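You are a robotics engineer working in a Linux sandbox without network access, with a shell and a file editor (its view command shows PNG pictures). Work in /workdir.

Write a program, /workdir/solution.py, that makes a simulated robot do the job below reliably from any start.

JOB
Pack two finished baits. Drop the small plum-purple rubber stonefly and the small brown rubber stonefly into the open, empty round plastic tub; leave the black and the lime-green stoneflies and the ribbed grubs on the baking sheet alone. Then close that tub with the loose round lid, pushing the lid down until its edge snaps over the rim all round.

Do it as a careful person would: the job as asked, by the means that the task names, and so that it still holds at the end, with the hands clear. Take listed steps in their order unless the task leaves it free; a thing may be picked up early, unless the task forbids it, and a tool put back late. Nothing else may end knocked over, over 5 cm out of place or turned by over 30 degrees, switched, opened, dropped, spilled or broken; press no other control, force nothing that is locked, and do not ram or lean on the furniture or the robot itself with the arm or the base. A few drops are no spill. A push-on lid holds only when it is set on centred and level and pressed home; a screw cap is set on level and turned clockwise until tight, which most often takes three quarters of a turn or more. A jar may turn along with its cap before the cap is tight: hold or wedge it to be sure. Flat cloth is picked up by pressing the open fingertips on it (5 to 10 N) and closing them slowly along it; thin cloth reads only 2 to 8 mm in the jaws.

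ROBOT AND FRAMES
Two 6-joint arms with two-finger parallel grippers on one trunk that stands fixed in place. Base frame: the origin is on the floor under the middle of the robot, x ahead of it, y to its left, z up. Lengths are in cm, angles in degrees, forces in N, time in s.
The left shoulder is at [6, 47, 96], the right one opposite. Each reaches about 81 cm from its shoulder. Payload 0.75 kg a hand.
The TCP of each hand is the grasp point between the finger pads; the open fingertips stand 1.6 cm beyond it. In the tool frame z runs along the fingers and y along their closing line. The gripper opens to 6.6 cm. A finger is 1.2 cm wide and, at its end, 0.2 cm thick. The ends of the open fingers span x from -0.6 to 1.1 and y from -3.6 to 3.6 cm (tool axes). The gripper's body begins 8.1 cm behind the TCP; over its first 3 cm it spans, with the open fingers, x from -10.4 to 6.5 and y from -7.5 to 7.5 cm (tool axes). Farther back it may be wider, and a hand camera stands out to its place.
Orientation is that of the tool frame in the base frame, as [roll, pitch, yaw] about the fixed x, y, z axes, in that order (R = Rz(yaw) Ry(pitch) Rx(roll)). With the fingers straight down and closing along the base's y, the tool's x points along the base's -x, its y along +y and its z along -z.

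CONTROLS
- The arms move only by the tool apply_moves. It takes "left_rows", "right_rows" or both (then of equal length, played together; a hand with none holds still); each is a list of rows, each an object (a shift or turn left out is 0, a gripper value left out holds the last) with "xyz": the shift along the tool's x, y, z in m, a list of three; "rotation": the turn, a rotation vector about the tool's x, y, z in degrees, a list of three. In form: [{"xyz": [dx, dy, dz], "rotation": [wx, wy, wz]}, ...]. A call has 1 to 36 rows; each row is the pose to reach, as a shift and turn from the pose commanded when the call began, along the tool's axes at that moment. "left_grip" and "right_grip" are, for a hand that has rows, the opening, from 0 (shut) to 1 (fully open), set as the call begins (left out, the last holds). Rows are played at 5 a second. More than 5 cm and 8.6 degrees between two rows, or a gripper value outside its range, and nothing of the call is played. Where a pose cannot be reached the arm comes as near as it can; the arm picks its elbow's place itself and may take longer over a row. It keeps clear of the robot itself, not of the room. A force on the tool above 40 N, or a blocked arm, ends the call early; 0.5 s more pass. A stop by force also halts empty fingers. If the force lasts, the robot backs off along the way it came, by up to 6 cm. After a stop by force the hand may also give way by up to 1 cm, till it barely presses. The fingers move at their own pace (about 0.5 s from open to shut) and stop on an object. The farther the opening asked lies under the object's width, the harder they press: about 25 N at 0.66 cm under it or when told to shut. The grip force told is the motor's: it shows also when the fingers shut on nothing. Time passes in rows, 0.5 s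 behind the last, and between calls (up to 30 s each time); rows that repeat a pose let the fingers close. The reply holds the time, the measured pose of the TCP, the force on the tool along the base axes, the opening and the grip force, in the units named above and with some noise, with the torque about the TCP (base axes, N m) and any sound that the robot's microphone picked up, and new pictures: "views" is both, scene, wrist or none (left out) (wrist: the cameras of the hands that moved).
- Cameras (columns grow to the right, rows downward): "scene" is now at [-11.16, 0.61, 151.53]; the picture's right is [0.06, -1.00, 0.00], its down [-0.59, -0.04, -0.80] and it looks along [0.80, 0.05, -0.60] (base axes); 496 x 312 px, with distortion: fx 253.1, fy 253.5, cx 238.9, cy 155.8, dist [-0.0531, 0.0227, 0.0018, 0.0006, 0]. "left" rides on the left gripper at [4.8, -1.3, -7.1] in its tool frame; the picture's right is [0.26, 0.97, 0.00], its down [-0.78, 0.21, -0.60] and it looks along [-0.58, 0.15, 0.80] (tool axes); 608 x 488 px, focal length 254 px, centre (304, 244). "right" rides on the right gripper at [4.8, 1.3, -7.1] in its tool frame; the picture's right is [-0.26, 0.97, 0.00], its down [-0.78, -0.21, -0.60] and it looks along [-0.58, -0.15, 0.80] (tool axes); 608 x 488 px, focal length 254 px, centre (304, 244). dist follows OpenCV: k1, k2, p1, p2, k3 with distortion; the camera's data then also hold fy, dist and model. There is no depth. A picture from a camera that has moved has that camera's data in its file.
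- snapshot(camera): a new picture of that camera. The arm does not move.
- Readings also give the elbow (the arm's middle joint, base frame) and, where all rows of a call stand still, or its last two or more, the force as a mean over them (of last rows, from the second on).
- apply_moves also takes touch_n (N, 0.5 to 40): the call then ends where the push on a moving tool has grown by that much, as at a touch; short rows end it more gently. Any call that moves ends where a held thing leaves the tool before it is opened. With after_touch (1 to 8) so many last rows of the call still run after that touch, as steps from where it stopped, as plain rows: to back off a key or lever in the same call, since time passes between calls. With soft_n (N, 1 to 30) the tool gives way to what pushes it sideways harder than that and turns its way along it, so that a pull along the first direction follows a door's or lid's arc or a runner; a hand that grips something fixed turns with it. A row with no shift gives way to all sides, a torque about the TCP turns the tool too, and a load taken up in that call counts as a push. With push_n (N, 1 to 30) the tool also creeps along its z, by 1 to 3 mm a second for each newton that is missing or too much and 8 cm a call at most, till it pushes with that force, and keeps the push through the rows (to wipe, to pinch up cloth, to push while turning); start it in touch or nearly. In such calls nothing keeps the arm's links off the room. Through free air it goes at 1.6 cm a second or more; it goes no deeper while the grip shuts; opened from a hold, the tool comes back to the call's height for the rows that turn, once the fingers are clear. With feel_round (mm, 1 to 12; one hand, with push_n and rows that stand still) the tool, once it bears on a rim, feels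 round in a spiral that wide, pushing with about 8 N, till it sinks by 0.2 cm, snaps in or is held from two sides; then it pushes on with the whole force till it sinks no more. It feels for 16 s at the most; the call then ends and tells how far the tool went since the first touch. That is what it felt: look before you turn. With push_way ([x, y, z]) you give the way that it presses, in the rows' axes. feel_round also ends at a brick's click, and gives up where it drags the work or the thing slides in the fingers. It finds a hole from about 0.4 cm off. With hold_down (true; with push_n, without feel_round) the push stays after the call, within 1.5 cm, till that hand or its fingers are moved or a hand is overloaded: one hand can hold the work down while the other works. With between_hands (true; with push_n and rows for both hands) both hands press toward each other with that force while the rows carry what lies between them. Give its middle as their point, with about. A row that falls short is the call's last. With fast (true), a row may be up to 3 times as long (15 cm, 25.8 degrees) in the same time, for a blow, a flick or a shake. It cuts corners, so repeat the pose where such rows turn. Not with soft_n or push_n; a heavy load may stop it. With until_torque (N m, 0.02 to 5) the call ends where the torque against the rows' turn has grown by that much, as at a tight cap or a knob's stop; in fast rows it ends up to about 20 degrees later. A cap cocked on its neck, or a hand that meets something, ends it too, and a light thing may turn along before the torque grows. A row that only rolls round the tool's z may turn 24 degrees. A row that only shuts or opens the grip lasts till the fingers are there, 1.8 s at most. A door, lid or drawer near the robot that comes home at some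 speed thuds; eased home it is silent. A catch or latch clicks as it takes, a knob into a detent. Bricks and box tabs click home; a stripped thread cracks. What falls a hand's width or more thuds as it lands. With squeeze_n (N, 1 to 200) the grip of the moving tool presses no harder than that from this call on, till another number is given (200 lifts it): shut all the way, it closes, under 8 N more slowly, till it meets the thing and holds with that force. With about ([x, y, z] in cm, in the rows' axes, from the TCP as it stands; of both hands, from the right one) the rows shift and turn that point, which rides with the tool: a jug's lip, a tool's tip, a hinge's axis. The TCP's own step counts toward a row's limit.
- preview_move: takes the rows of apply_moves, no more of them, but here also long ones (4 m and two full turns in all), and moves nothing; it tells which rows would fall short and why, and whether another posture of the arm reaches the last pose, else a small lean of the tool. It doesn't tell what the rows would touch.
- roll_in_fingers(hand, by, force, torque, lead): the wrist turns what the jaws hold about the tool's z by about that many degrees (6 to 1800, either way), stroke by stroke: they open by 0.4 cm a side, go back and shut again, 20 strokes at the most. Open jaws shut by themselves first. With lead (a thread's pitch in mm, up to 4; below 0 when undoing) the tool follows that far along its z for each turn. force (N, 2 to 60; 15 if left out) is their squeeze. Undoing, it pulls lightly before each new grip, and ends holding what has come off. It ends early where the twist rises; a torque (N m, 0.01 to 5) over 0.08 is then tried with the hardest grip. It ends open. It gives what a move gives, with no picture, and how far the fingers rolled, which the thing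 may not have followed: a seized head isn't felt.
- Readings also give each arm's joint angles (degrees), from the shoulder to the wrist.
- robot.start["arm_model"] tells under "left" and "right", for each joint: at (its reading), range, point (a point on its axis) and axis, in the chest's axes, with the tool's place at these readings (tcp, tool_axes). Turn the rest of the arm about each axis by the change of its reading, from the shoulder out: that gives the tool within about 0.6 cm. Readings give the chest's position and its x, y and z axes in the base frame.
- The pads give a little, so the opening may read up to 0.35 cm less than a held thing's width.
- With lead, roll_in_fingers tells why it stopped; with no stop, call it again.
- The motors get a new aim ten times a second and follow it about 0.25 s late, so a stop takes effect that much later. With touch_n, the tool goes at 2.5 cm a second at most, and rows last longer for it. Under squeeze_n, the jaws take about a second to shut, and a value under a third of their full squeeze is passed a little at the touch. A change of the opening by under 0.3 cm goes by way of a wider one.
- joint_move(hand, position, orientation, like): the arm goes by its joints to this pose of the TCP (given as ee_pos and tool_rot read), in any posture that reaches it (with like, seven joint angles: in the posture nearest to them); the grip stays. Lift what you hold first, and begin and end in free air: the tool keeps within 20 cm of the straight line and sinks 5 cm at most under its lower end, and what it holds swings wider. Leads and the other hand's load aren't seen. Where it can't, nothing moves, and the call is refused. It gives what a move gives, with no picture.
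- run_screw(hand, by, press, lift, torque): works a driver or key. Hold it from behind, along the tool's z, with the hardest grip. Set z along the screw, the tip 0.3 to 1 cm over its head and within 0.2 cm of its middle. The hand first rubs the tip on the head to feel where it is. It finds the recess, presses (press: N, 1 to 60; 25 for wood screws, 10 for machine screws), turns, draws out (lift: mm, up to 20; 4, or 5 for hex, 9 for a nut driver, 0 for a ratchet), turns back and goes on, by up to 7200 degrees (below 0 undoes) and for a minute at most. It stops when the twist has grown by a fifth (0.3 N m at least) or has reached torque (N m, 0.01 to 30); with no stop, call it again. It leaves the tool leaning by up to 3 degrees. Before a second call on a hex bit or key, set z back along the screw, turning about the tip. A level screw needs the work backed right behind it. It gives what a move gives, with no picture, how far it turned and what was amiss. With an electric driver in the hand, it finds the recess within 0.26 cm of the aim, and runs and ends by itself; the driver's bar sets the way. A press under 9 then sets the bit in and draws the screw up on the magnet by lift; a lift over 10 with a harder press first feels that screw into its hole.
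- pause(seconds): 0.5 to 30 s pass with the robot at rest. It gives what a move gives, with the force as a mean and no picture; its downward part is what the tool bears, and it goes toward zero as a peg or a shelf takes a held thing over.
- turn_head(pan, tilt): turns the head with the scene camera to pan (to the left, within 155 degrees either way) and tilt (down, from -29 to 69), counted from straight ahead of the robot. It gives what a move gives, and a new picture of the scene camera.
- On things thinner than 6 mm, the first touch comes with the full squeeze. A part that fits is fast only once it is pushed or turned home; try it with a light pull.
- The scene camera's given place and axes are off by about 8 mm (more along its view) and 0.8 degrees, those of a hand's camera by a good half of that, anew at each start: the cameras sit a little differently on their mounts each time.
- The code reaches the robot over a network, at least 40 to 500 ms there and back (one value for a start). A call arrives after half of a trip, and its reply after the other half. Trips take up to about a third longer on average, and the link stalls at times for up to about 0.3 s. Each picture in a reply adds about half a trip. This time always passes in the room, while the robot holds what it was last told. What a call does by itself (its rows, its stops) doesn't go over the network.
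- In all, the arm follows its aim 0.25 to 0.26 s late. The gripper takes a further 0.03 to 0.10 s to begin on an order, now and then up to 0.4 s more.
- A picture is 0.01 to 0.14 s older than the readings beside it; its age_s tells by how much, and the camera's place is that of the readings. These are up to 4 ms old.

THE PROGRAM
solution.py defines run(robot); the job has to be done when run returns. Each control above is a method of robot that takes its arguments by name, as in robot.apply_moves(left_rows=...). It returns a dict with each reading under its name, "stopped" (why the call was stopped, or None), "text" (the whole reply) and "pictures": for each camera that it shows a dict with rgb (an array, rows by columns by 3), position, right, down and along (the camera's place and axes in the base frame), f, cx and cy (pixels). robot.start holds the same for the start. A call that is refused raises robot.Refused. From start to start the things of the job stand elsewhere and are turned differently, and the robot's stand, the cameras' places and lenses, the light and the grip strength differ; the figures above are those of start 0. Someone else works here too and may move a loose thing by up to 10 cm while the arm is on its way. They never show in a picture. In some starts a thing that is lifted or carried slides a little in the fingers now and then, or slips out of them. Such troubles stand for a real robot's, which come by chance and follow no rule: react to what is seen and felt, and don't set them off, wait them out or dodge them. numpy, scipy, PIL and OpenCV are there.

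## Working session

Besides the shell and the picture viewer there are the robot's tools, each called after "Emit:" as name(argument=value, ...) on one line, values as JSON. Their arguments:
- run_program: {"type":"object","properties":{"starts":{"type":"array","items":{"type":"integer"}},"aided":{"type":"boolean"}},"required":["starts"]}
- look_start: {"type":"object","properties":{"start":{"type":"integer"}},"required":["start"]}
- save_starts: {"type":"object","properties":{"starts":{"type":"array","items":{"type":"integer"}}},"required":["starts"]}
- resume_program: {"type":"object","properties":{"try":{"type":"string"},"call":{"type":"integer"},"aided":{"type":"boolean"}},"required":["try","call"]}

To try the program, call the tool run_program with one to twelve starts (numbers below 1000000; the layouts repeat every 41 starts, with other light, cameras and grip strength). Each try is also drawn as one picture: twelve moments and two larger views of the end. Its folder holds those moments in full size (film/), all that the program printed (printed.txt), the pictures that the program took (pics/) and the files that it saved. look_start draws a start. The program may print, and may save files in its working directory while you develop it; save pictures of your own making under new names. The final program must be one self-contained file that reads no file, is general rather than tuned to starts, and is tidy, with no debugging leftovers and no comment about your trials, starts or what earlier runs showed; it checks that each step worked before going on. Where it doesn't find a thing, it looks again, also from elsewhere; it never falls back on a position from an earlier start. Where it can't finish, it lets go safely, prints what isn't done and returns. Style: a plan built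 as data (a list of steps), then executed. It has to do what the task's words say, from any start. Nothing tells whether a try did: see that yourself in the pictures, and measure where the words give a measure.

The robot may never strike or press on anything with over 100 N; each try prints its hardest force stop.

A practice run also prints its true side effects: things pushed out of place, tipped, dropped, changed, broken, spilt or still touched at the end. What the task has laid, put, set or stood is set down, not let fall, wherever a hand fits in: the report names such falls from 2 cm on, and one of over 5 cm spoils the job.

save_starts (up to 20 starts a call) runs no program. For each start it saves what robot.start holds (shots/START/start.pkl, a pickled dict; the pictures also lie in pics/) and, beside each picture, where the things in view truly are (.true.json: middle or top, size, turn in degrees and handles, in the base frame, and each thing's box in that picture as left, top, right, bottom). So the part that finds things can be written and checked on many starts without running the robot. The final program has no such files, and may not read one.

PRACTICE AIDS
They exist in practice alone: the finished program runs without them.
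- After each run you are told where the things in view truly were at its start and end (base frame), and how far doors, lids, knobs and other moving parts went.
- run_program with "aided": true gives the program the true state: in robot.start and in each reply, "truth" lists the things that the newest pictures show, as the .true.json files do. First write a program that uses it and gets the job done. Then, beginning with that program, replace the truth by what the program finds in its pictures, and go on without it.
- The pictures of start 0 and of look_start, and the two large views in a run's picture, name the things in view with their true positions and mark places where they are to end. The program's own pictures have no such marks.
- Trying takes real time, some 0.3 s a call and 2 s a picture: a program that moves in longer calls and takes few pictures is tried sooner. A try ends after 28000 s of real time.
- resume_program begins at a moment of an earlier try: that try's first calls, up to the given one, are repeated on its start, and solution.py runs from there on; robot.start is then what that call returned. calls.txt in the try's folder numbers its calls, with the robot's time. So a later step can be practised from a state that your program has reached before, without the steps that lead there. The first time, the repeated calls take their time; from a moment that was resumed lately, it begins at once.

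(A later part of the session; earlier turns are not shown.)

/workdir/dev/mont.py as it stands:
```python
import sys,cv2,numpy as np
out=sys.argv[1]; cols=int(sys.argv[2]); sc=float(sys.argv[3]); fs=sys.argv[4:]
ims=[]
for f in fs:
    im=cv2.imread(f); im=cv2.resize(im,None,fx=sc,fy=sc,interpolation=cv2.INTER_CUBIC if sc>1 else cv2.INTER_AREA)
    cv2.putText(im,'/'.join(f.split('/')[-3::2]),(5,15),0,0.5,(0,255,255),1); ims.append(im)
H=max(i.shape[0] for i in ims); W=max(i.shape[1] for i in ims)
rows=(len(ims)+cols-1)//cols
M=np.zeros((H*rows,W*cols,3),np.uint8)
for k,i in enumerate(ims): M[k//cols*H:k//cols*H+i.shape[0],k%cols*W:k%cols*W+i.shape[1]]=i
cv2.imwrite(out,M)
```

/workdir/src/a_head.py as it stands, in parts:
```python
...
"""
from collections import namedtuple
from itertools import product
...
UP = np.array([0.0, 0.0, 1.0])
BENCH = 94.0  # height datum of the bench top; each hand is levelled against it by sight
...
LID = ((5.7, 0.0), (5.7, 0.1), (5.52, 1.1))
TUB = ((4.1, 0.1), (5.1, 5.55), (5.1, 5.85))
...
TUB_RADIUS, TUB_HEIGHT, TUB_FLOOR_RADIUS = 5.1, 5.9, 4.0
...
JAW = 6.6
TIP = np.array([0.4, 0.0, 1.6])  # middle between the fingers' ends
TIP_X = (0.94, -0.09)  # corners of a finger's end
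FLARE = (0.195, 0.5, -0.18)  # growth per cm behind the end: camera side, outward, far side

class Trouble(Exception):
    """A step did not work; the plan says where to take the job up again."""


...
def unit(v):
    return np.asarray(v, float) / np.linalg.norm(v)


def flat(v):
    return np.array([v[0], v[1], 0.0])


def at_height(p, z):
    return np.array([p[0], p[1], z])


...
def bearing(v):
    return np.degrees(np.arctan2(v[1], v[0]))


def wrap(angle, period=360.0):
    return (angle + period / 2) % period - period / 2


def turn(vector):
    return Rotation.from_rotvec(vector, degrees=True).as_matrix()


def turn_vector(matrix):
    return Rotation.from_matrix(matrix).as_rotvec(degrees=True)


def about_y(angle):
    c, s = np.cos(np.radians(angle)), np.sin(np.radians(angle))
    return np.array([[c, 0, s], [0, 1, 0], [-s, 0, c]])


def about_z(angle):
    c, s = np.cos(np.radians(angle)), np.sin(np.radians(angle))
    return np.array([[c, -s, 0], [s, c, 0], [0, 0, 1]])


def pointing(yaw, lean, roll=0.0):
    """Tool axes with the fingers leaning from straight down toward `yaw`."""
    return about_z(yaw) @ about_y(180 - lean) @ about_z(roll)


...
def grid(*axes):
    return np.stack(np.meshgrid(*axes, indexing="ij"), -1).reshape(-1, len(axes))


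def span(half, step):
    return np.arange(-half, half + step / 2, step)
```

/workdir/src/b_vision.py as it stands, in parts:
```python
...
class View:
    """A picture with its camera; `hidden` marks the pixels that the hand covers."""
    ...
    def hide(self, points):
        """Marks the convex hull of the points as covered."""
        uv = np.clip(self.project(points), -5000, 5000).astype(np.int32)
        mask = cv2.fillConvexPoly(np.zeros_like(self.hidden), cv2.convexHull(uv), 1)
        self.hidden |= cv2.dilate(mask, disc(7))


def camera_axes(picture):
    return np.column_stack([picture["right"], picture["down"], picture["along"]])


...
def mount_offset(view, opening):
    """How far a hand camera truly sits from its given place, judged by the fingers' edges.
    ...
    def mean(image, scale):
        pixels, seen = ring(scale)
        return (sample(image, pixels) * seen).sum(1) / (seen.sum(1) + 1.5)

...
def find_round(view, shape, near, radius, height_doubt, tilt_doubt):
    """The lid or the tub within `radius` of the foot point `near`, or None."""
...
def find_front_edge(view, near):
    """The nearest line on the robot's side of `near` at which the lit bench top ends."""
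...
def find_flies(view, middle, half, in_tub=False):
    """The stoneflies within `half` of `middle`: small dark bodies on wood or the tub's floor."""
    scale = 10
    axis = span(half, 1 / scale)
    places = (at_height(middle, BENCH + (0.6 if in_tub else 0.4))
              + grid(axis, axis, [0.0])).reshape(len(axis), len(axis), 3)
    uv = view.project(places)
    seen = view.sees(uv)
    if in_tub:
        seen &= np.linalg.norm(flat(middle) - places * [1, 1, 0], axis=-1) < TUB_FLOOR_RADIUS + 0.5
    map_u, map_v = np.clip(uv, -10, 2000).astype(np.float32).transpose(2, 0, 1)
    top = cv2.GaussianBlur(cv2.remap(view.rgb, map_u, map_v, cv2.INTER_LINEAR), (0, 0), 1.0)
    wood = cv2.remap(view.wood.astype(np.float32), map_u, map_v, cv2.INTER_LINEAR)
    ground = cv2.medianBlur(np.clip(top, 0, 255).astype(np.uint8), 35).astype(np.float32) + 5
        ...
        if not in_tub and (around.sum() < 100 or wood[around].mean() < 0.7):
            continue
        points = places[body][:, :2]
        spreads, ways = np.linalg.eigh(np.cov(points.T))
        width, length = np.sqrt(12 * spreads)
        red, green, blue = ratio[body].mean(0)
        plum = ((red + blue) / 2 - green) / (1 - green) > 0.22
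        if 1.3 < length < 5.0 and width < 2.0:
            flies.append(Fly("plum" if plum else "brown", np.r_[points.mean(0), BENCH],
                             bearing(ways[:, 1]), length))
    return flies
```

View /workdir/dev/a.png

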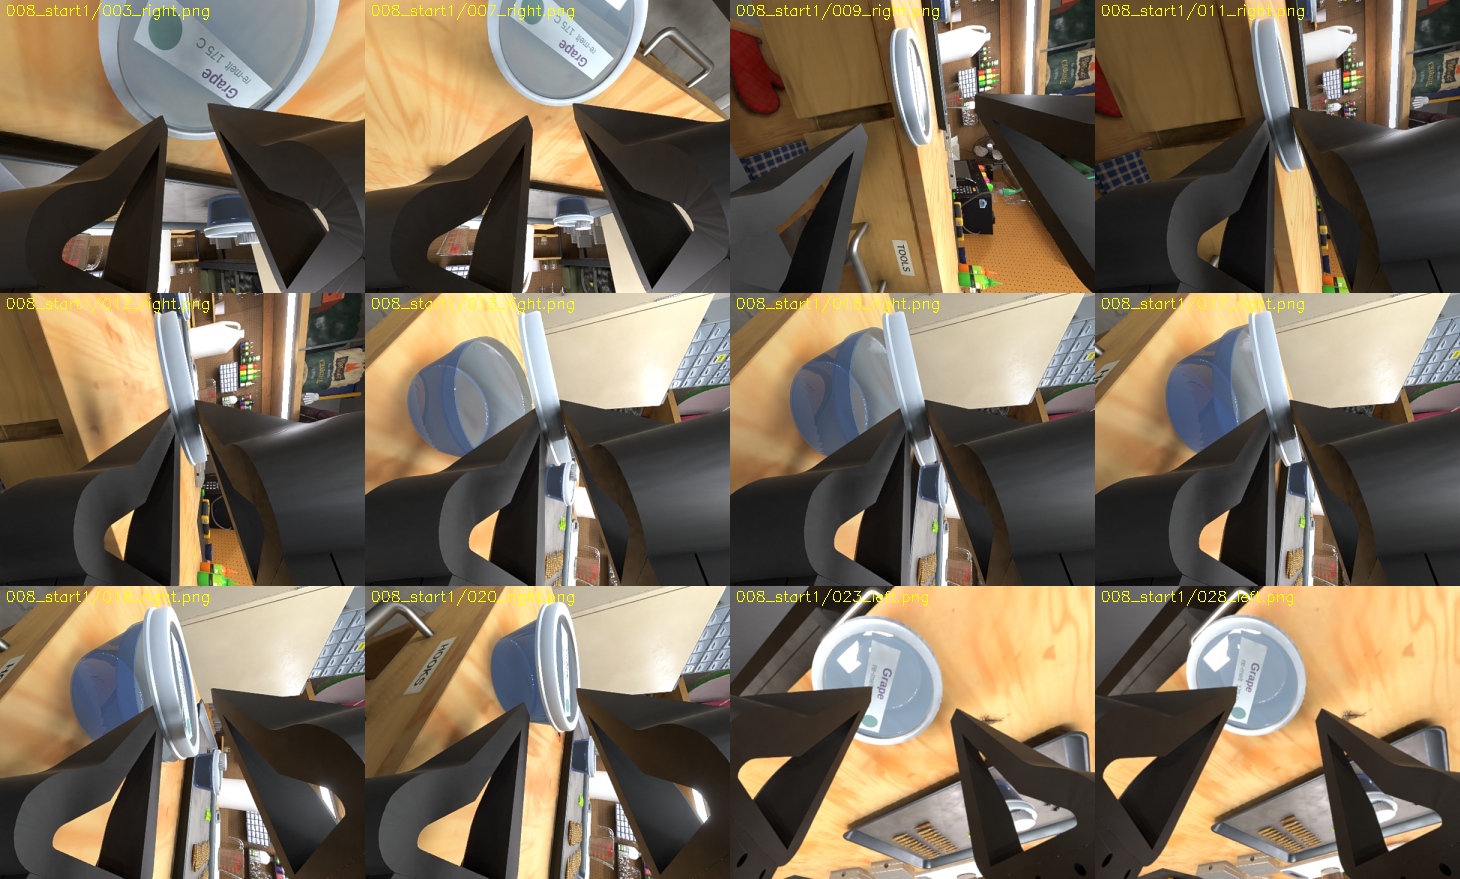

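```bash
cd /workdir; ls runs/004_start1/pics runs/005_start1/pics | grep png | tr '\n' ' '; python3 dev/mont.py dev/a.png 4 0.6 $(ls runs/004_start1/pics/*left.png | tail -n +2 | head -6) $(ls runs/005_start1/pics/*left.png | tail -n +2| head -6); cat runs/008_start1/pics/016_right.json; python3 - <<'E'
import pickle
d=pickle.load(open('shots/1/start.pkl','rb')); print(d.keys()); print(d['text']); print({k:v for k,v in d['pictures']['left'].items() if k!='rgb'})
E
```

```text
000_left.png 000_right.png 000_scene.png 001_right.png 002_right.png 004_right.png 005_right.png 006_right.png 006_scene.png 007_right.png 007_scene.png 009_left.png 011_left.png 012_left.png 013_left.png 000_left.png 000_right.png 000_scene.png 003_right.png 005_right.png 012_right.png 013_right.png 020_right.png 021_right.png 027_right.png 028_right.png {"position": [23.37, 5.75, 105.93], "right": [0.3485, 0.132, 0.928], "down": [0.451, -0.8915, -0.0424], "along": [0.8217, 0.4333, -0.3702], "f": 253.7, "cx": 304.0, "cy": 244.0, "age_s": 0.028}dict_keys(['stopped', 'text', 'time', 'left_ee_pos', 'left_tool_rot', 'left_force', 'left_ft_torque', 'left_opening', 'left_grasp_force', 'left_joint angles', 'left_elbow', 'right_ee_pos', 'right_tool_rot', 'right_force', 'right_ft_torque', 'right_opening', 'right_grasp_force', 'right_joint angles', 'right_elbow', 'chest position', 'chest axes', 'head pan, tilt', 'pictures', 'arm_model'])
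time: 0.0
left_ee_pos: [28.48, 21.07, 118.69]
left_tool_rot: [179.6, -0.4, -180.0]
left_force: [0.5, -0.3, 0.0]
left_ft_torque: [-0.03, -0.04, 0.0]
left_opening: 6.6
left_grasp_force: 0.0
left_joint angles: [49.1, 3.0, 0.0, 61.3, 0.0, 116.3, 49.0]
left_elbow: [11.04, 41.4, 125.68]
right_ee_pos: [30.04, -46.99, 115.84]
right_tool_rot: [180.0, -0.3, 179.8]
right_force: [0.6, -0.7, 0.2]
right_ft_torque: [0.02, 0.04, 0.02]
right_opening: 6.61
right_grasp_force: 0.0
right_joint angles: [0.0, -19.3, 0.0, 90.8, 0.0, 108.9, 0.2]
right_elbow: [2.02, -46.93, 126.46]
chest position: [-0.01, -0.01, 96.01]
chest axes: [[1.0, 0.0, 0.0], [0.0, 1.0, 0.0], [0.0, 0.0, 1.0]]
head pan, tilt: [-1.1, 37.7]
{'position': array([ 23.71,  19.77, 125.78]), 'right': array([-0.2558,  0.9666,  0.0104]), 'down': array([0.7796, 0.1999, 0.5936]), 'along': array([ 0.5716,  0.16  , -0.8047]), 'f': 253.7, 'cx': 304.0, 'cy': 244.0, 'age_s': 0.043}
```

View /workdir/dev/a.png

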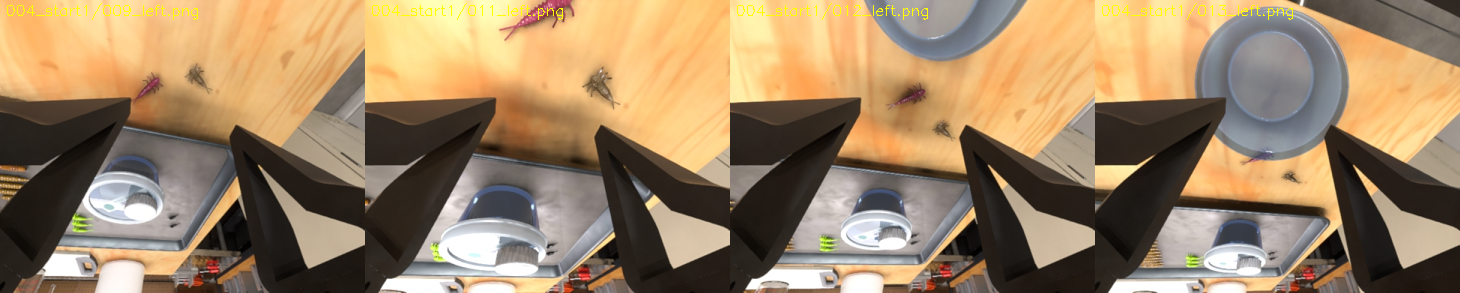

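```bash
cd /workdir; python3 - <<'E'
import cv2,numpy as np
a=cv2.imread('runs/004_start1/pics/009_left.png')[90:200,190:380]
b=cv2.imread('runs/004_start1/pics/011_left.png')[0:200,200:440]
c=cv2.imread('runs/004_start1/pics/013_left.png')[0:320,150:440]
ims=[cv2.resize(i,None,fx=560/i.shape[0],fy=560/i.shape[0],interpolation=cv2.INTER_CUBIC) for i in (a[:, 20:170],b,c)]
cv2.imwrite('dev/a.png',np.hstack(ims))
E
```

```text
(no output)
```

View /workdir/dev/a.png

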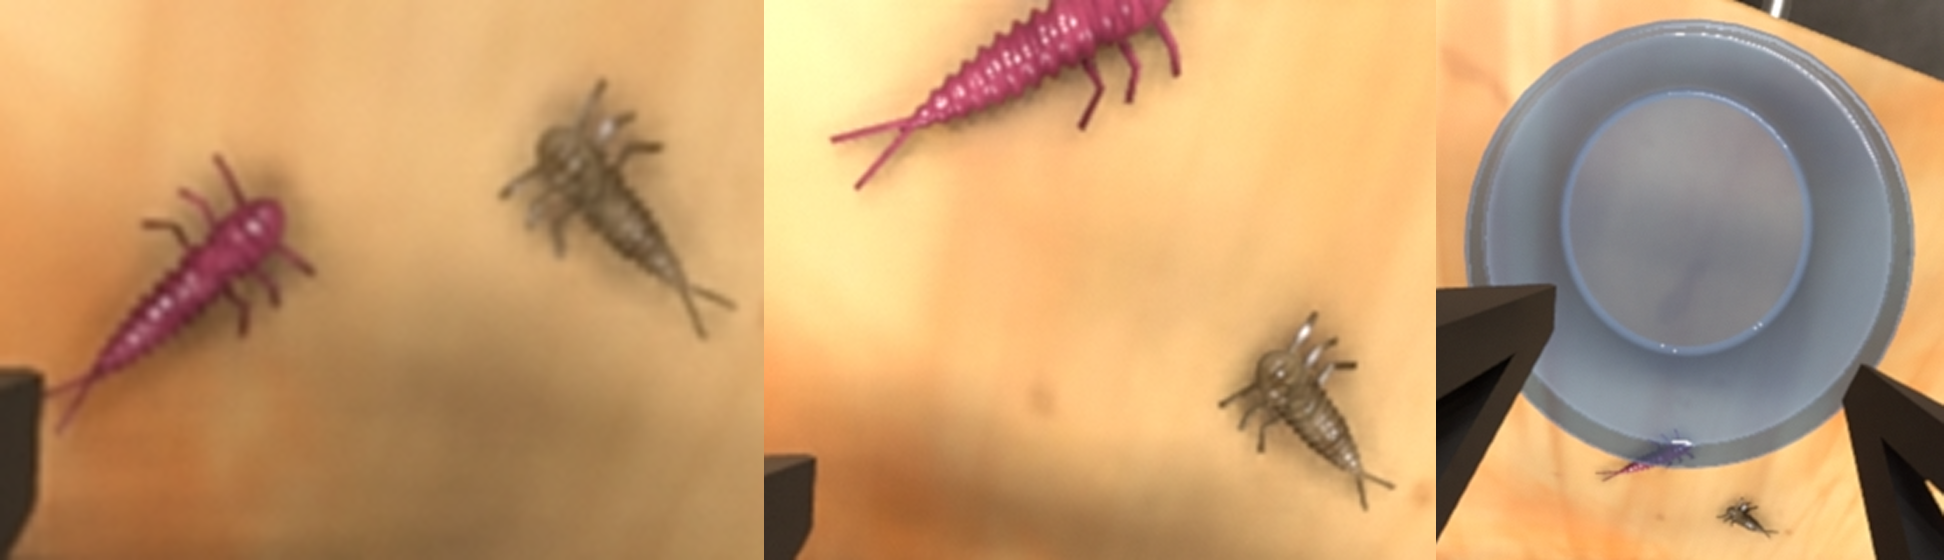

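```bash
cd /workdir; cat > src/c_arm.py <<'E'
# ---------------------------------------------------------------- arms

Pose = namedtuple("Pose", "tip axes")


def forward(side, q):
    """The pose of the fingertips at the joint angles `q`."""
    swivel = about_z(q[0])
    forearm = swivel @ about_y(q[1] + q[2])
    wrist = (SHOULDER[side] + UPPER_ARM * (swivel @ about_y(q[1] + ELBOW_OFFSET))[:, 2]
             + FOREARM * forearm[:, 2])
    axes = forearm @ about_z(q[3]) @ about_y(q[4]) @ about_z(q[5])
    return Pose(wrist + axes @ (HAND + TIP), axes)


def inverse(side, pose, bend):
    """Joint angles for `pose`, with the wrist bent to the side `bend` (1 or -1)."""
    wrist = pose.tip - pose.axes @ (HAND + TIP) - SHOULDER[side]
    cosine = (wrist @ wrist - UPPER_ARM ** 2 - FOREARM ** 2) / (2 * UPPER_ARM * FOREARM)
    elbow = np.arccos(np.clip(cosine, -1, 1))
    upper = np.degrees(np.arctan2(np.hypot(wrist[0], wrist[1]), wrist[2]) - np.arctan2(
        FOREARM * np.sin(elbow), UPPER_ARM + FOREARM * np.cos(elbow)))
    swivel, elbow = bearing(wrist), np.degrees(elbow)
    rest = (about_z(swivel) @ about_y(upper + elbow)).T @ pose.axes
    return np.array([swivel, upper - ELBOW_OFFSET, elbow + ELBOW_OFFSET,
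                     bearing(bend * rest[:, 2]),
                     bend * np.degrees(np.arccos(np.clip(rest[2, 2], -1, 1))),
                     bearing(bend * rest[2] * [-1, 1, 0])])


def joint_room(side, poses, bend):
    """Degrees that the poses leave to the nearest joint limit or to a straight wrist."""
    q = np.array([inverse(side, pose, bend) for pose in poses])
    if len(q) > 1 and abs(np.diff(q, axis=0)).max() > 150:
        return -1.0
    return min((q - JOINT_LOW).min(), (JOINT_HIGH - q).min(), abs(q[:, 4]).min() - 5)


def between(a, b, step=3.0):
    """Poses on the straight way from `a` to `b`, at most `step` cm and 6 degrees apart."""
    rotation = turn_vector(b.axes @ a.axes.T)
    count = int(max(np.linalg.norm(b.tip - a.tip) / step, np.linalg.norm(rotation) / 6)) + 1
    return [Pose(a.tip + (b.tip - a.tip) * t, turn(rotation * t) @ a.axes)
            for t in np.arange(1, count + 1) / count]


def shifted(pose, shift):
    return Pose(pose.tip + shift, pose.axes)


def backed(pose, distance):
    return shifted(pose, -distance * pose.axes[:, 2])


def raised(side, pose):
    """The pose at travel height, drawn in toward the shoulder as far as reach needs."""
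    pose = Pose(at_height(pose.tip, max(pose.tip[2], TRAVEL_HEIGHT)), pose.axes)
    wrist = pose.tip - pose.axes @ (HAND + TIP) - SHOULDER[side]
    excess = np.linalg.norm(flat(wrist)) - np.sqrt(EASY_REACH ** 2 - wrist[2] ** 2)
    return shifted(pose, -max(excess, 0) * unit(flat(wrist)))


def finger_points(side, opening, backs):
    """Corners of a finger's sections at `backs` cm behind its end, in the tool frame."""
    return np.array([[x + flare * back, side * (opening / 2 + out * (0.2 + FLARE[1] * back)),
                      TIP[2] - back]
                     for back in backs for x, flare in zip(TIP_X, FLARE[::2]) for out in (0, 1)])


def hand_points(opening):
    """Points on the fingers and on the parts behind them, measured from the tip."""
    fingers = [finger_points(side, opening, np.arange(0, 9.1, 0.75)) for side in (-1, 1)]
    body = grid(np.linspace(-10.4, 6.5, 9), np.linspace(-7.5, 7.5, 8), [-8.1])
    camera = grid([3.2, 6.5], span(3.4, 1.7), [0.0])
    camera[:, 2] = -7.1 + 0.75 * (camera[:, 0] - 4.8)
    return np.vstack(fingers) - TIP, np.vstack([body, camera]) - TIP


def placed(points, pose):
    return pose.tip + points @ pose.axes.T


def tub_room(points, foot, inside=False):
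    """The least gap between the points and the tub's wall, seen from outside or inside."""
    radius, height = np.hypot(*(points - foot).T[:2]), points[:, 2] - foot[2]
    gap = radius - np.interp(height, (0, TUB_HEIGHT), (TUB_FLOOR_RADIUS, TUB_RADIUS))
    gap = -gap if inside else gap
    over = np.hypot(gap if inside else np.maximum(gap, 0), height - TUB_HEIGHT)
    return np.where(height > TUB_HEIGHT, over, gap).min()


class Link:
    """The robot with its newest readings."""

    def __init__(self, robot):
        self.robot, self.reply = robot, robot.start

    def call(self, control, **arguments):
        try:
            self.reply = getattr(self.robot, control)(**arguments)
        except self.robot.Refused as refusal:
            raise Trouble(f"{control} was refused: {refusal}") from refusal
        return self.reply


class Arm:
    """One arm. It learns how far each joint trails its command and aims ahead by that."""

    def __init__(self, link, side):
        self.link, self.side, self.bend = link, side, 1
        self.command = None  # the commanded pose, while it is known
        self.trail = {1: np.array([-0.3, 0.0, -0.3, -0.3, -0.3, -0.3]),
                      -1: np.array([0.2, 1.8, 0.8, 0.3, 0.3, 0.3])}
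        self.mount, self.mount_contrast = np.zeros(3), 0.0
        self.parked = False

    def reading(self, name):
        return self.link.reply[f"{self.side}_{name}"]

    @property
    def pose(self):
        axes = Rotation.from_euler("xyz", self.reading("tool_rot"), degrees=True).as_matrix()
        return Pose(self.reading("ee_pos") + axes @ TIP, axes)

    @property
    def opening(self):
        return self.reading("opening")

    def joints(self, pose):
        return inverse(self.side, pose, self.bend)

    def swing(self, pose, bend):
        """Goes to `pose` by the joints, which also makes the commanded pose known."""
        like = inverse(self.side, pose, bend) * JOINT_SIGNS[self.side]
        self.command = None
        reply = self.link.call(
            "joint_move", hand=self.side, position=(pose.tip - pose.axes @ TIP).tolist(),
            orientation=Rotation.from_matrix(pose.axes).as_euler("xyz", degrees=True).tolist(),
            like=np.insert(like, 2, 0.0).tolist())
        self.bend = 1 if self.reading("joint angles")[5] > 0 else -1
        if reply["stopped"]:
            raise Trouble(f"the {self.side} arm was stopped: {reply['stopped']}")
        self.command = pose

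    def play(self, commands, **options):
        """Plays the commanded poses as rows."""
        for first in range(0, len(commands), 36):
            start, part = self.command, commands[first:first + 36]
            origin = start.tip - start.axes @ TIP
            rows = [{"xyz": ((pose.tip - pose.axes @ TIP - origin) @ start.axes / 100).tolist(),
                     "rotation": turn_vector(start.axes.T @ pose.axes).tolist()} for pose in part]
            reply = self.link.call("apply_moves", **{f"{self.side}_rows": rows}, **options)
            self.command = part[-1]
            if reply["stopped"]:
                raise Trouble(f"the {self.side} arm was stopped: {reply['stopped']}")

    def commands_along(self, poses):
        """Commands that lead through `poses`, and the way that each joint last turns."""
        last = self.joints(self.pose)
        trail, ways, commands = last - self.joints(self.command), np.zeros(6), []
        for pose in poses:
            q = self.joints(pose)
            moving = abs(q - last) > 0.05
            turned = moving & (np.sign(q - last) != ways)
            ways = np.where(moving, np.sign(q - last), ways)
            trail = np.where(moving, np.where(ways > 0, self.trail[1], self.trail[-1]), trail)
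            if turned.any() and not commands:
                commands.append(forward(self.side, last - trail))
            commands.append(forward(self.side, q - trail))
            last = np.where(moving, q, last)
        return commands, ways

    def go(self, goal, step=2.5, free=True, **options):
        """Goes straight to `goal`; a `free` way touches nothing and teaches the trails."""
        poses = between(self.pose, goal, step)
        if joint_room(self.side, poses, self.bend) < 0:
            raise Trouble(f"the {self.side} arm can't reach there")
        commands, ways = self.commands_along(poses)
        self.play(commands + commands[-1:] * 2, **options)
        if free:
            trail = np.clip(self.joints(self.pose) - self.joints(self.command), -4, 4)
            for way in (1, -1):
                self.trail[way] = np.where(ways == way, trail, self.trail[way])

    def settle(self, goal, tolerance=0.2, step=2.5):
        """Goes to `goal` and corrects till the readings agree."""
        for _ in range(4):
            self.go(goal, step)
            if np.linalg.norm(self.pose.tip - goal.tip) < tolerance:
                break

    def travel(self, goal, bend=1):
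        """Goes to a pose that lies clear above the things on the bench."""
        self.parked = False
        if self.command is None:
            self.swing(self.pose, self.bend)
        if bend != self.bend or joint_room(self.side, between(self.pose, goal), bend) < 5:
            self.go(raised(self.side, self.pose))
            self.swing(raised(self.side, goal), bend)
        self.go(goal)

    def park(self):
        if not self.parked:
            self.travel(Pose(SHOULDER[self.side] + PARK, pointing(0, 0)))
            self.parked = True

    def grip(self, opening, squeeze=200):
        self.play([self.command] * 2, squeeze_n=squeeze, **{f"{self.side}_grip": opening / JAW})

    def press(self, force, seconds, goal=None):
        """Presses down with `force`, standing still or sliding to `goal`."""
        commands = self.commands_along(between(self.pose, goal, 1.0))[0] if goal else [self.command]
        self.play(commands + commands[-1:] * int(5 * seconds), push_n=force,
                  push_way=(-UP @ self.command.axes).tolist())

    def lift_off(self, height):
        """Rises from a press, after which the commanded height is not known."""
        goal = self.pose.tip[2] + height
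        for _ in range(6):
            missing = goal - self.pose.tip[2]
            if missing < 0.4:
                break
            self.play(between(self.command, shifted(self.command, missing * UP), 1.0))
        self.swing(self.pose, self.bend)

    def look(self):
        """A picture of the hand's camera, with its mount corrected and the fingers masked."""
        picture = self.link.call("snapshot", camera=self.side)["pictures"][self.side]
        tip, axes = self.pose
        origin = tip - axes @ TIP
        if self.opening > JAW - 0.2 and self.mount_contrast < 0.7:
            mount, contrast = mount_offset(View(picture, (picture["position"] - origin) @ axes,
                                                axes.T @ camera_axes(picture)), self.opening)
            if contrast > self.mount_contrast:
                self.mount, self.mount_contrast = mount, contrast
        view = View(picture, picture["position"] + axes @ self.mount)
        for side in (-1, 1):
            view.hide(origin + finger_points(side, self.opening, (0.0, 7.0)) @ axes.T)
        return view
E
python3 - <<'E'
import re
s=open('/workdir/src/a_head.py').read()
s=s.replace('''

class Trouble''','''
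# The arms: six joints each, with the elbow above and a ball wrist.
SHOULDER = {"left": np.array([6.0, 47.0, 96.0]), "right": np.array([6.0, -47.0, 96.0])}
JOINT_SIGNS = {"left": np.array([-1, 1, 1, -1, 1, -1]), "right": np.ones(6)}
JOINT_LOW = np.array([-170, -100, 17, -170, -100, -170])
JOINT_HIGH = np.array([170, 67, 160, 170, 123, 170])
UPPER_ARM, FOREARM, ELBOW_OFFSET = 30.59, 30.0, 11.23
HAND = np.array([0.0, 0.0, 20.0])  # from the wrist to the TCP
EASY_REACH = 57.0  # of the wrist, with the elbow well bent
PARK = np.array([24.0, 0.0, 20.0])  # from the shoulder
TRAVEL_HEIGHT = BENCH + 18


class Trouble''')
open('/workdir/src/a_head.py','w').write(s)
E
cat > dev/t_kin.py <<'E'
import pickle,sys,time
sys.path.insert(0,'dev')
exec(''.join(open('src/'+f).read() for f in('a_head.py','b_vision.py','c_arm.py')))
np.set_printoptions(precision=2,suppress=True,linewidth=200)
class R: pass
for s in (0,1,7):
    r=R(); r.start=pickle.load(open(f'shots/{s}/start.pkl','rb')); L=Link(r)
    for side in('left','right'):
        a=Arm(L,side); q=a.joints(a.pose); print(q*JOINT_SIGNS[side],a.reading('joint angles'),forward(side,q).tip-a.pose.tip, forward(side,inverse(side,a.pose,-1)).tip-a.pose.tip)
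t=time.time()
for i in range(1000): inverse('left',a.pose,1)
print(time.time()-t)
E
python3 dev/t_kin.py
```

```text
[ 59.51  14.03  45.9    0.06 120.57  59.44] [59.5, 14.0, 0.0, 46.0, 0.1, 120.6, 59.4] [0. 0. 0.] [0. 0. 0.]
[  0.01 -19.2   90.65  -0.11 108.95  -0.12] [0.0, -19.2, 0.0, 90.7, -0.1, 108.9, -0.1] [-0.  0.  0.] [-0.  0.  0.]
[ 49.05   2.95  61.31   0.04 116.31  49.07] [49.1, 3.0, 0.0, 61.3, 0.0, 116.3, 49.0] [0. 0. 0.] [0. 0. 0.]
[  0.02 -19.3   90.73   0.   108.87   0.22] [0.0, -19.3, 0.0, 90.8, 0.0, 108.9, 0.2] [-0.  0. -0.] [-0. -0. -0.]
[ -0.12 -17.39  83.76  -0.   114.03  -0.12] [-0.1, -17.4, 0.0, 83.8, 0.0, 114.1, -0.1] [-0.  0. -0.] [-0. -0. -0.]
[ 49.46   7.01  55.97  -0.21 117.38  49.37] [49.4, 7.0, 0.0, 56.0, -0.2, 117.4, 49.3] [0. 0. 0.] [-0.  0.  0.]
0.2745180130004883
```

```bash
cd /workdir; ls runs/008_start1/film; python3 -c "
import cv2; print(cv2.imread('runs/008_start1/film.png').shape)"
```

```text
00_0s.png
01_12s.png
02_19s.png
03_25s.png
04_30s.png
05_33s.png
06_35s.png
07_41s.png
08_45s.png
09_56s.png
10_63s.png
11_64s.png
(1000, 1280, 3)
```

View /workdir/runs/008_start1/film.png

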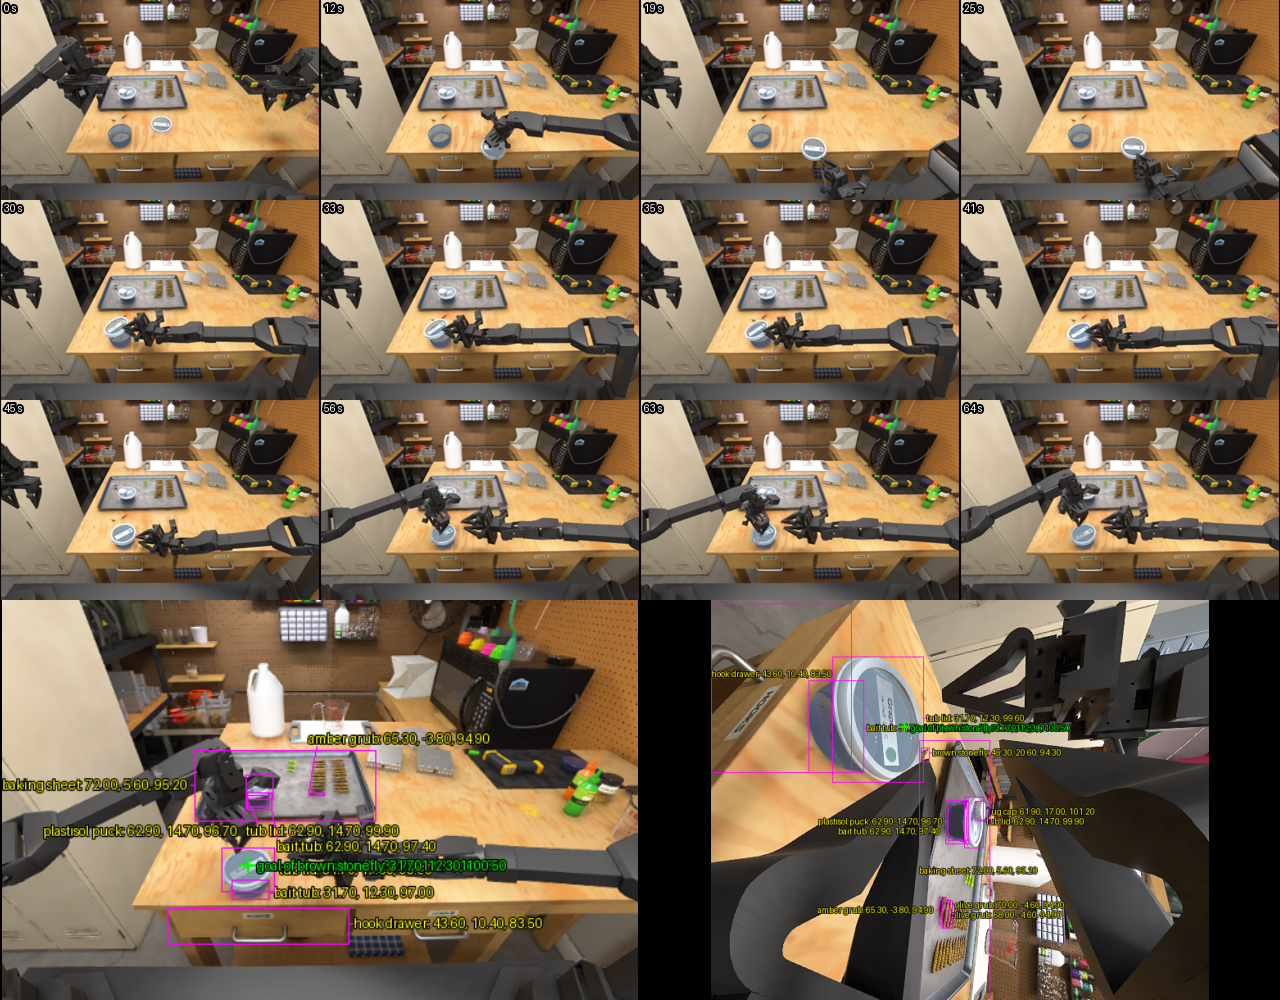

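```bash
cd /workdir; df -h . | tail -1; python3 - <<'E'
s=open('/workdir/src/b_vision.py').read()
s=s.replace("places = (at_height(middle, BENCH + (0.6 if in_tub else 0.4))\n              + grid(axis, axis, [0.0])).reshape(len(axis), len(axis), 3)",
"places = (middle + grid(axis, axis, [0.6 if in_tub else 0.4])).reshape(len(axis), -1, 3)")
s=s.replace("np.r_[points.mean(0), BENCH]","np.r_[points.mean(0), middle[2]]")
open('/workdir/src/b_vision.py','w').write(s)
E
cat > src/d_job.py <<'E'
# ---------------------------------------------------------------- postures

def shortfall(value, wanted):
    """A cost that is nothing at `wanted` and grows steeply toward zero."""
    return 10 * max(0.0, 1 - value / wanted) ** 2


def cheapest(options, what):
    """The option of least cost among tuples (cost, ...), without its cost."""
    best = min(options, key=lambda option: option[0], default=None)
    if best is None:
        raise Trouble(f"no posture to {what}")
    return best[1:]


def downward_postures(arm, place, yaws, distance=LOOK_DISTANCE):
    """(cost, pose) for each yaw at which the hand reaches `place` and can look at it."""
    for yaw, lean in product(yaws, range(0, 51, 5)):
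        pose = Pose(place, pointing(yaw, lean))
        room = joint_room(arm.side, [backed(pose, distance), shifted(pose, 3.5 * UP), pose], 1)
        if room > 3:
            yield shortfall(room, 20) + (lean / 25) ** 2, pose


def outward_yaws(arm, place, half=30):
    return bearing(place - SHOULDER[arm.side]) + span(half, 15)


def looking_options(arms, place):
    for arm in arms:
        for cost, pose in downward_postures(arm, place, outward_yaws(arm, place, 0)):
            yield cost, arm, pose


def grasp_options(arms, fly, tub):
    fingers, body = hand_points(FLY_OPENING)
    for arm in arms:
        onward = min((cost for cost, _, _ in looking_options([arm], tub)), default=50)
        for skew, half_turn in product(span(50, 10), (0, 180)):
            yaw = fly.yaw + skew + half_turn
            aside = wrap(yaw - bearing(fly.place - SHOULDER[arm.side]))
            for cost, pose in downward_postures(arm, fly.place, [yaw] if abs(aside) < 115 else []):
                room = min(tub_room(placed(np.vstack([fingers, body]), pose), tub),
                           placed(body, pose)[:, 2].min() - fly.place[2] - 1.0)
                yield (cost + onward + (skew / 22) ** 2 + (aside / 100) ** 2
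                       + shortfall(room, 2.0), arm, pose)


def release_options(arm, axes, tub, lying):
    points = np.vstack(hand_points(RELEASE_OPENING))
    for offset in grid(span(2.0, 0.5), span(2.0, 0.5), np.arange(1.2, 4.0, 0.4)):
        pose, aside = Pose(tub + offset, axes), np.hypot(*offset[:2])
        if aside <= 2.1:
            gap = min((np.linalg.norm(flat(fly.place - pose.tip)) for fly in lying), default=3.0)
            yield ((offset[2] / 2) ** 2 + (aside / 4) ** 2 + 0.3 * shortfall(gap, 3.0)
                   + shortfall(tub_room(placed(points, pose), tub, inside=True), 0.9), pose)


def nearest(flies, place):
    return min(flies, key=lambda fly: np.linalg.norm(flat(fly.place - place)), default=None)


# ---------------------------------------------------------------- the job

class Job:
    def __init__(self, robot):
        self.link = Link(robot)
        self.arms = [Arm(self.link, side) for side in SHOULDER]
        self.hand = self.arms[0]  # the arm at work
        self.tub = self.lid = self.edge = None
        self.flies = []  # flies on the bench, as last seen

    def bring(self, arm, pose, bend=1):
        for other in self.arms:
            if other is not arm:
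                other.park()
        self.hand = arm
        arm.travel(pose, bend)

    def look_at(self, place, arms=None):
        arm, pose = cheapest(looking_options(arms or self.arms, place), "look there")
        self.bring(arm, backed(pose, LOOK_DISTANCE))
        return arm.look()

    def survey(self):
        """Finds the tub, the lid, the bench's front edge and likely flies with the head."""
        for arm in self.arms:
            arm.park()
        for pan in (0, 25, -25):
            view = View(self.link.call("turn_head", pan=pan, tilt=45)["pictures"]["scene"])
            tub, lid = (find_round(view, shape, WORK_MIDDLE, WORK_RADIUS, 0.02, 0.3)
                        for shape in (TUB, LID))
            edge = lid and find_front_edge(view, lid.foot)
            if tub and edge:
                self.tub, self.lid, self.edge = tub.foot, lid.foot, edge
                self.flies = [fly for fly in find_flies(view, at_height(tub.foot, BENCH), 40)
                              if (fly.place - edge.point) @ edge.inward > 0]
                return
        raise Trouble("the tub, the lid or the bench's edge is not to be seen")

    def find_fly(self, kind):
        """Looks closely at the likely places, then all round the tub."""
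        likely = sorted(self.flies, key=lambda fly: np.linalg.norm(fly.place - self.tub)
                        + 10 * (fly.kind != kind))
        along = np.cross(UP, self.edge.inward)
        places = [fly.place for fly in likely[:4]] + [
            self.tub + deep * self.edge.inward + aside * along for deep, aside in SEARCH]
        for place in places:
            if not any(looking_options(self.arms, place)):
                continue
            seen = find_flies(self.look_at(place), at_height(place, BENCH), 14)
            self.flies = seen + [fly for fly in self.flies
                                 if np.linalg.norm(flat(fly.place - place)) > 4]
            fly = nearest([fly for fly in seen if fly.kind == kind], place)
            if fly:
                return fly
        raise Trouble(f"the {kind} stonefly is not to be seen")

    def see_fly(self, kind, place, half):
        """The fly in a new picture of the working hand."""
        fly = nearest([fly for fly in find_flies(self.hand.look(), place, half)
                       if fly.kind == kind], place)
        if fly is None:
            raise Trouble(f"the {kind} stonefly is no longer where it was")
        self.flies = [fly] + [other for other in self.flies if other.kind != kind]
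        return fly

    def pick_fly(self, kind):
        fly = self.find_fly(kind)
        arm, grasp = cheapest(grasp_options(self.arms, fly, self.tub), "grasp the fly")
        self.bring(arm, backed(grasp, LOOK_DISTANCE))
        seen = self.see_fly(kind, fly.place, 12)
        if np.linalg.norm(seen.place - fly.place) > 2.5 or abs(wrap(seen.yaw - fly.yaw, 180)) > 25:
            raise Trouble(f"the {kind} stonefly has been moved")
        arm.grip(FLY_OPENING)
        arm.settle(Pose(seen.place + 3.5 * UP, grasp.axes), 0.4)
        fly = self.see_fly(kind, seen.place, 5)
        if np.linalg.norm(fly.place - seen.place) > 2.0:
            raise Trouble(f"the {kind} stonefly has been moved")
        for _ in range(3):
            arm.settle(Pose(fly.place + 1.5 * UP, grasp.axes), 0.3)
            arm.press(3, 2.0)
            tip = arm.pose.tip
            fly = self.see_fly(kind, tip + 0.5 * grasp.axes[2, 0] * UP, 4)
            along, across, _ = flat(fly.place - tip) @ grasp.axes
            if abs(along) < 0.6 and abs(across) < 0.7:
                break
            arm.lift_off(1.5)
        else:
            raise Trouble(f"the fingers don't come down beside the {kind} stonefly")
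        arm.grip(0.0, FLY_SQUEEZE)
        arm.lift_off(2.0)
        arm.go(backed(grasp, LOOK_DISTANCE))
        self.check_hold(f"the {kind} stonefly", 0.15, 1.6)

    def check_hold(self, what, least, most):
        if not least < self.hand.opening < most:
            raise Trouble(f"{what} is not in the fingers")

    def see_tub(self, radius=12.0):
        view = self.hand.look()
        tub = find_round(view, TUB, self.tub, radius, 1.0, 4.0)
        if tub is None:
            raise Trouble("the tub is no longer where it was")
        self.tub = tub.foot
        return view

    def drop_fly(self, kind):
        arm = self.hand
        for _ in range(3):
            aim = self.tub
            _, pose = cheapest(looking_options([arm], aim + 3 * UP), "reach the tub")
            above = backed(pose, LOOK_DISTANCE)
            arm.travel(above)
            view = self.see_tub()
            if np.linalg.norm(self.tub - aim) < 2.5:
                break
        release, = cheapest(release_options(arm, pose.axes, self.tub, find_flies(
            view, self.tub, 6, in_tub=True)), "reach into the tub")
        entry = Pose(at_height(release.tip, self.tub[2] + TUB_HEIGHT + 1.5), release.axes)
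        arm.settle(entry, 0.3)
        arm.go(release, 1.0)
        self.check_hold(f"the {kind} stonefly", 0.15, 1.6)
        arm.grip(RELEASE_OPENING)
        arm.go(entry, 1.0)
        arm.go(above)
        arm.grip(JAW)
        self.flies = [fly for fly in self.flies if fly.kind != kind]
        if not any(fly.kind == kind for fly in find_flies(self.see_tub(), self.tub, 6, True)):
            print("NOT SEEN IN TUB", kind)

    def let_go(self):
        """Frees the working hand and lifts it clear."""
        arm = self.hand
        if arm.command is None:
            arm.swing(arm.pose, arm.bend)
        if arm.pose.tip[2] < BENCH + 8:
            arm.lift_off(2.0)
            arm.go(raised(arm.side, arm.pose))
        arm.grip(JAW)
E
cat > src/e_plan.py <<'E'
# ---------------------------------------------------------------- the plan

Step = namedtuple("Step", "name action arguments again")  # again: the step to go back to

PLAN = [
    Step("find the things", Job.survey, (), "find the things"),
    Step("pick up the plum stonefly", Job.pick_fly, ("plum",), "pick up the plum stonefly"),
    Step("drop the plum stonefly", Job.drop_fly, ("plum",), "pick up the plum stonefly"),
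    Step("pick up the brown stonefly", Job.pick_fly, ("brown",), "pick up the brown stonefly"),
    Step("drop the brown stonefly", Job.drop_fly, ("brown",), "pick up the brown stonefly"),
]


def run(robot):
    job, names = Job(robot), [step.name for step in PLAN]
    failures, index = Counter(), 0
    while index < len(PLAN):
        step = PLAN[index]
        try:
            step.action(job, *step.arguments)
            index += 1
        except Trouble as trouble:
            print(f"{step.name}: {trouble}")
            job.let_go()
            failures[step.name] += 1
            index = names.index(step.again)
            if failures[step.name] >= 3:
                break
    for arm in job.arms:
        arm.park()
    print("not done: " + ", ".join(names[index:]) if index < len(PLAN) else "done")
E
cat > src/z_debug.py <<'E'
# ---------------------------------------------------------------- DEBUG TAIL
import pickle, traceback, time as _time
np.set_printoptions(precision=2, suppress=True, linewidth=220)
_LOG = open('log.txt', 'w'); _REC = []; _S = dict(n=0, truth={}, step='', job=None)
def log(*a): print(*a, file=_LOG, flush=True)
def _truth(reply):
    T = {}
    for t in reply.get('truth') or []:
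        n = t['name']
        if n in ('plum stonefly', 'brown stonefly'): T[n[:-9]] = t
        elif n in ('tub lid', 'bait tub'):
            if t.get('yaw') == _S.get('fixed_yaw', 999): continue
            T.setdefault(n[-3:] + '_all', []).append(t)
    return T
def _tstr(reply):
    out = []
    for t in reply.get('truth') or []:
        n = t['name']
        if n in ('plum stonefly', 'brown stonefly'): out.append('%s%s y%d' % (n[:2], t['centre'], t.get('yaw', 0)))
        elif n in ('tub lid', 'bait tub'):
            z = t['centre'][2]
            if (n == 'bait tub' and z == 97.4 or n == 'tub lid' and z == 99.9) and not t.get('tilt'): continue
            out.append('%s%s t%s' % (n[-3:], t['centre'], t.get('tilt')))
    return ' '.join(out)
_call = Link.call
def call(self, control, **a):
    r = _call(self, control, **a); _S['n'] += 1
    side = a.get('hand') or ('left' if 'left_rows' in a else 'right' if 'right_rows' in a else a.get('camera'))
    extra = [l for l in r['text'].split('\n') if l.startswith(('heard', 'stopped')) or 'short' in l]
    if control in ('snapshot', 'turn_head'): log('#%d' % _S['n'], control, side, _tstr(r))
    elif side in SHOULDER:
        arm = [x for x in _S['job'].arms if x.side == side][0]
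        o = {k: v for k, v in a.items() if k in ('push_n',) or k.endswith('_grip')}
        log('#%d' % _S['n'], 't%.0f' % r['time'], side[0], 'jm' if control == 'joint_move' else 'r%d' % len(a[side + '_rows']), o or '', 'tip', arm.pose.tip, 'op', r[side + '_opening'], 'q', arm.joints(arm.pose).round(), *extra)
    return r
Link.call = call
_go = Arm.go
def go(self, goal, *a, **k):
    _go(self, goal, *a, **k); log('     err', self.pose.tip - goal.tip, turn_vector(self.pose.axes @ goal.axes.T).round(1))
Arm.go = go
def _wrap(name, show):
    f = globals()[name]
    def g(*a, **k):
        t = _time.process_time(); r = f(*a, **k)
        view = a[0]; job = _S['job']
        log('   ', name, show(r), '%.1fs' % (_time.process_time() - t))
        _REC.append(dict(f=name, n=_S['n'], step=_S['step'], side=job.hand.side, pose=tuple(job.hand.pose), opening=job.hand.opening, mount=job.hand.mount,
                         lens={x: y for x, y in view.lens.items() if x != 'rgb'}, position=view.position, axes=view.axes,
                         png=cv2.imencode('.png', view.lens['rgb'])[1], hidden=cv2.imencode('.png', view.hidden)[1], args=[tuple(x) if isinstance(x, tuple) else x for x in a[1:]], kw=k, truth=job.link.reply.get('truth')))
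        return r
    globals()[name] = g
_wrap('find_flies', lambda r: ['%s %s y%.0f l%.1f' % (f.kind, f.place.round(1), f.yaw, f.length) for f in r])
_wrap('find_round', lambda r: r and '%s axis %s sup %.2f' % (r.foot, np.degrees(r.axis[:2]).round(1), r.support))
_wrap('find_front_edge', lambda r: r and '%s %.1f' % (r.point, bearing(r.inward)))
_wrap('mount_offset', lambda r: r)
for _n in globals().get('_MORE', ()): _wrap(_n, lambda r: r)
_init = Job.__init__
def init(self, robot): _init(self, robot); _S['job'] = self
Job.__init__ = init
def _step(step):
    def action(job, *a):
        _S['step'] = step.name; log('==', step.name)
        try: step.action(job, *a)
        except Trouble as e: log('!! TROUBLE', e); raise
    return step._replace(action=action)
PLAN = [_step(s) for s in PLAN]
_run = run
def run(robot):
    try: _run(robot)
    except Exception: log(traceback.format_exc()); print(traceback.format_exc()[-600:])
    finally: pickle.dump(_REC, open('rec.pkl', 'wb'))
E
cat > build.sh <<'E'
#!/bin/bash
# usage: build.sh [debug]
cd /workdir; python3 - "$@" <<'P'
import sys
parts=['a_head','b_vision','c_arm','d_job','e_plan']+(['z_debug'] if 'debug' in sys.argv else [])
s='\n\n\n'.join(open(f'src/{p}.py').read().strip('\n') for p in parts)+'\n'
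for a in sys.argv[1:]:
    if a.startswith('only='): s=s.replace("PLAN = [_step(s) for s in PLAN]","PLAN = [_step(s) for k, s in enumerate(PLAN) if k in (%s,)]"%a[5:])
open('solution.py','w').write(s); compile(s,'solution.py','exec')
P
E
chmod +x build.sh
python3 - <<'E'
s=open('/workdir/src/a_head.py').read()
s=s.replace("from collections import namedtuple","from collections import Counter, namedtuple")
s=s.replace('''

class Trouble''','''
WORK_MIDDLE, WORK_RADIUS = np.array([45.0, 0.0, BENCH]), 45.0  # what the arms reach
SEARCH = ((9, 0), (5, 14), (-6, 14), (5, 28), (-6, 28), (-9, 0), (5, -14), (-6, -14), (16, 14))
LOOK_DISTANCE = 11.0
FLY_OPENING, RELEASE_OPENING, FLY_SQUEEZE = 3.0, 1.6, 15


class Trouble''')
open('/workdir/src/a_head.py','w').write(s)
E
./build.sh debug; python3 -c "import solution"; rm -f log.txt
```

```text
/dev/vda        252G  1.6G   80G   2% /
```

Emit:
run_program(starts=[1], aided=true)

```text
start 1: the program ran to its end; ended at 18 s after 7 calls; force stops 0; side effects: none; picture: runs/010_start1/film.png
truly, at the start (base frame, cm): plum stonefly middle [48.0, 14.9, 94.3], turned 144.0 degrees; bait tub middle [32.2, 14.1, 97.0], turned 81.0 degrees; brown stonefly middle [45.3, 20.6, 94.3], turned -118.0 degrees; jug cap middle [61.9, 17.0, 101.2], turned -90.0 degrees; tub lid middle [42.0, -5.0, 94.6], turned -90.0 degrees; tool drawer middle [43.6, -32.4, 83.5], slid to 0.0 (shut 0.0, open 30.0); tub lid middle [62.9, 14.7, 99.9], turned -90.0 degrees; hook drawer middle [43.6, 10.4, 83.5], slid to 0.0 (shut 0.0, open 30.0); plastisol puck middle [62.9, 14.7, 96.7], turned -90.0 degrees; bait tub middle [62.9, 14.7, 97.4], turned -90.0 degrees; chartreuse bottle cap middle [56.0, -82.0, 108.0], turned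 -90.0 degrees
truly, at the end (base frame, cm): plum stonefly middle [48.0, 14.9, 94.3], turned 144.0 degrees; bait tub middle [32.2, 14.1, 97.0], turned 81.0 degrees; brown stonefly middle [45.3, 20.6, 94.3], turned -118.0 degrees; jug cap middle [61.9, 17.0, 101.2], turned -90.0 degrees; tub lid middle [62.9, 14.7, 99.9], turned -90.0 degrees; plastisol puck middle [62.9, 14.7, 96.7], turned -90.0 degrees; bait tub middle [62.9, 14.7, 97.4], turned -90.0 degrees; hook drawer middle [43.6, 10.4, 83.5], slid to 0.0 (shut 0.0, open 30.0); tub lid middle [42.0, -5.0, 94.6], turned -90.0 degrees; black stonefly middle [75.5, 24.9, 94.7], turned -35.0 degrees; baking sheet middle [72.0, 5.6, 95.2], turned -88.0 degrees; amber grub middle [65.3, -3.8, 94.9]; olive grub middle [68.0, -4.6, 94.9], turned -88.0 degrees; olive grub middle [70.0, -4.6, 94.9], turned -88.0 degrees; olive grub middle [72.0, -5.0, 94.9], turned -88.0 degrees; lime stonefly middle [79.6, 4.3, 94.8]
truly, parts that move: tool drawer slides from 0 (shut) to 300 (open) mm: 0 at the start, 0 to 0 on the way, 0 at the end; hook drawer slides from 0 (shut) to 300 (open) mm: 0 at the start, 0 to 0 on the way, 0 at the end
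ace, BENCH), 14)
                      ~~~~~~~~~~~~^^^^^^^
  File "solution.py", line 692, in look_at
    return arm.look()
           ~~~~~~~~^^
  File "solution.py", line 597, in look
    tip, axes = self.pose
                ^^^^^^^^^
  File "solution.py", line 490, in pose
    axes = Rotation.from_euler("xyz", self.reading("tool_rot"), degrees=True).as_matrix()
                                      ~~~~~~~~~~~~^^^^^^^^^^^^
  File "solution.py", line 486, in reading
    return self.link.reply[f"{self.side}_{name}"]
           ~~~~~~~~~~~~~~~^^^^^^^^^^^^^^^^^^^^^^^
KeyError: 'left_tool_rot'
```

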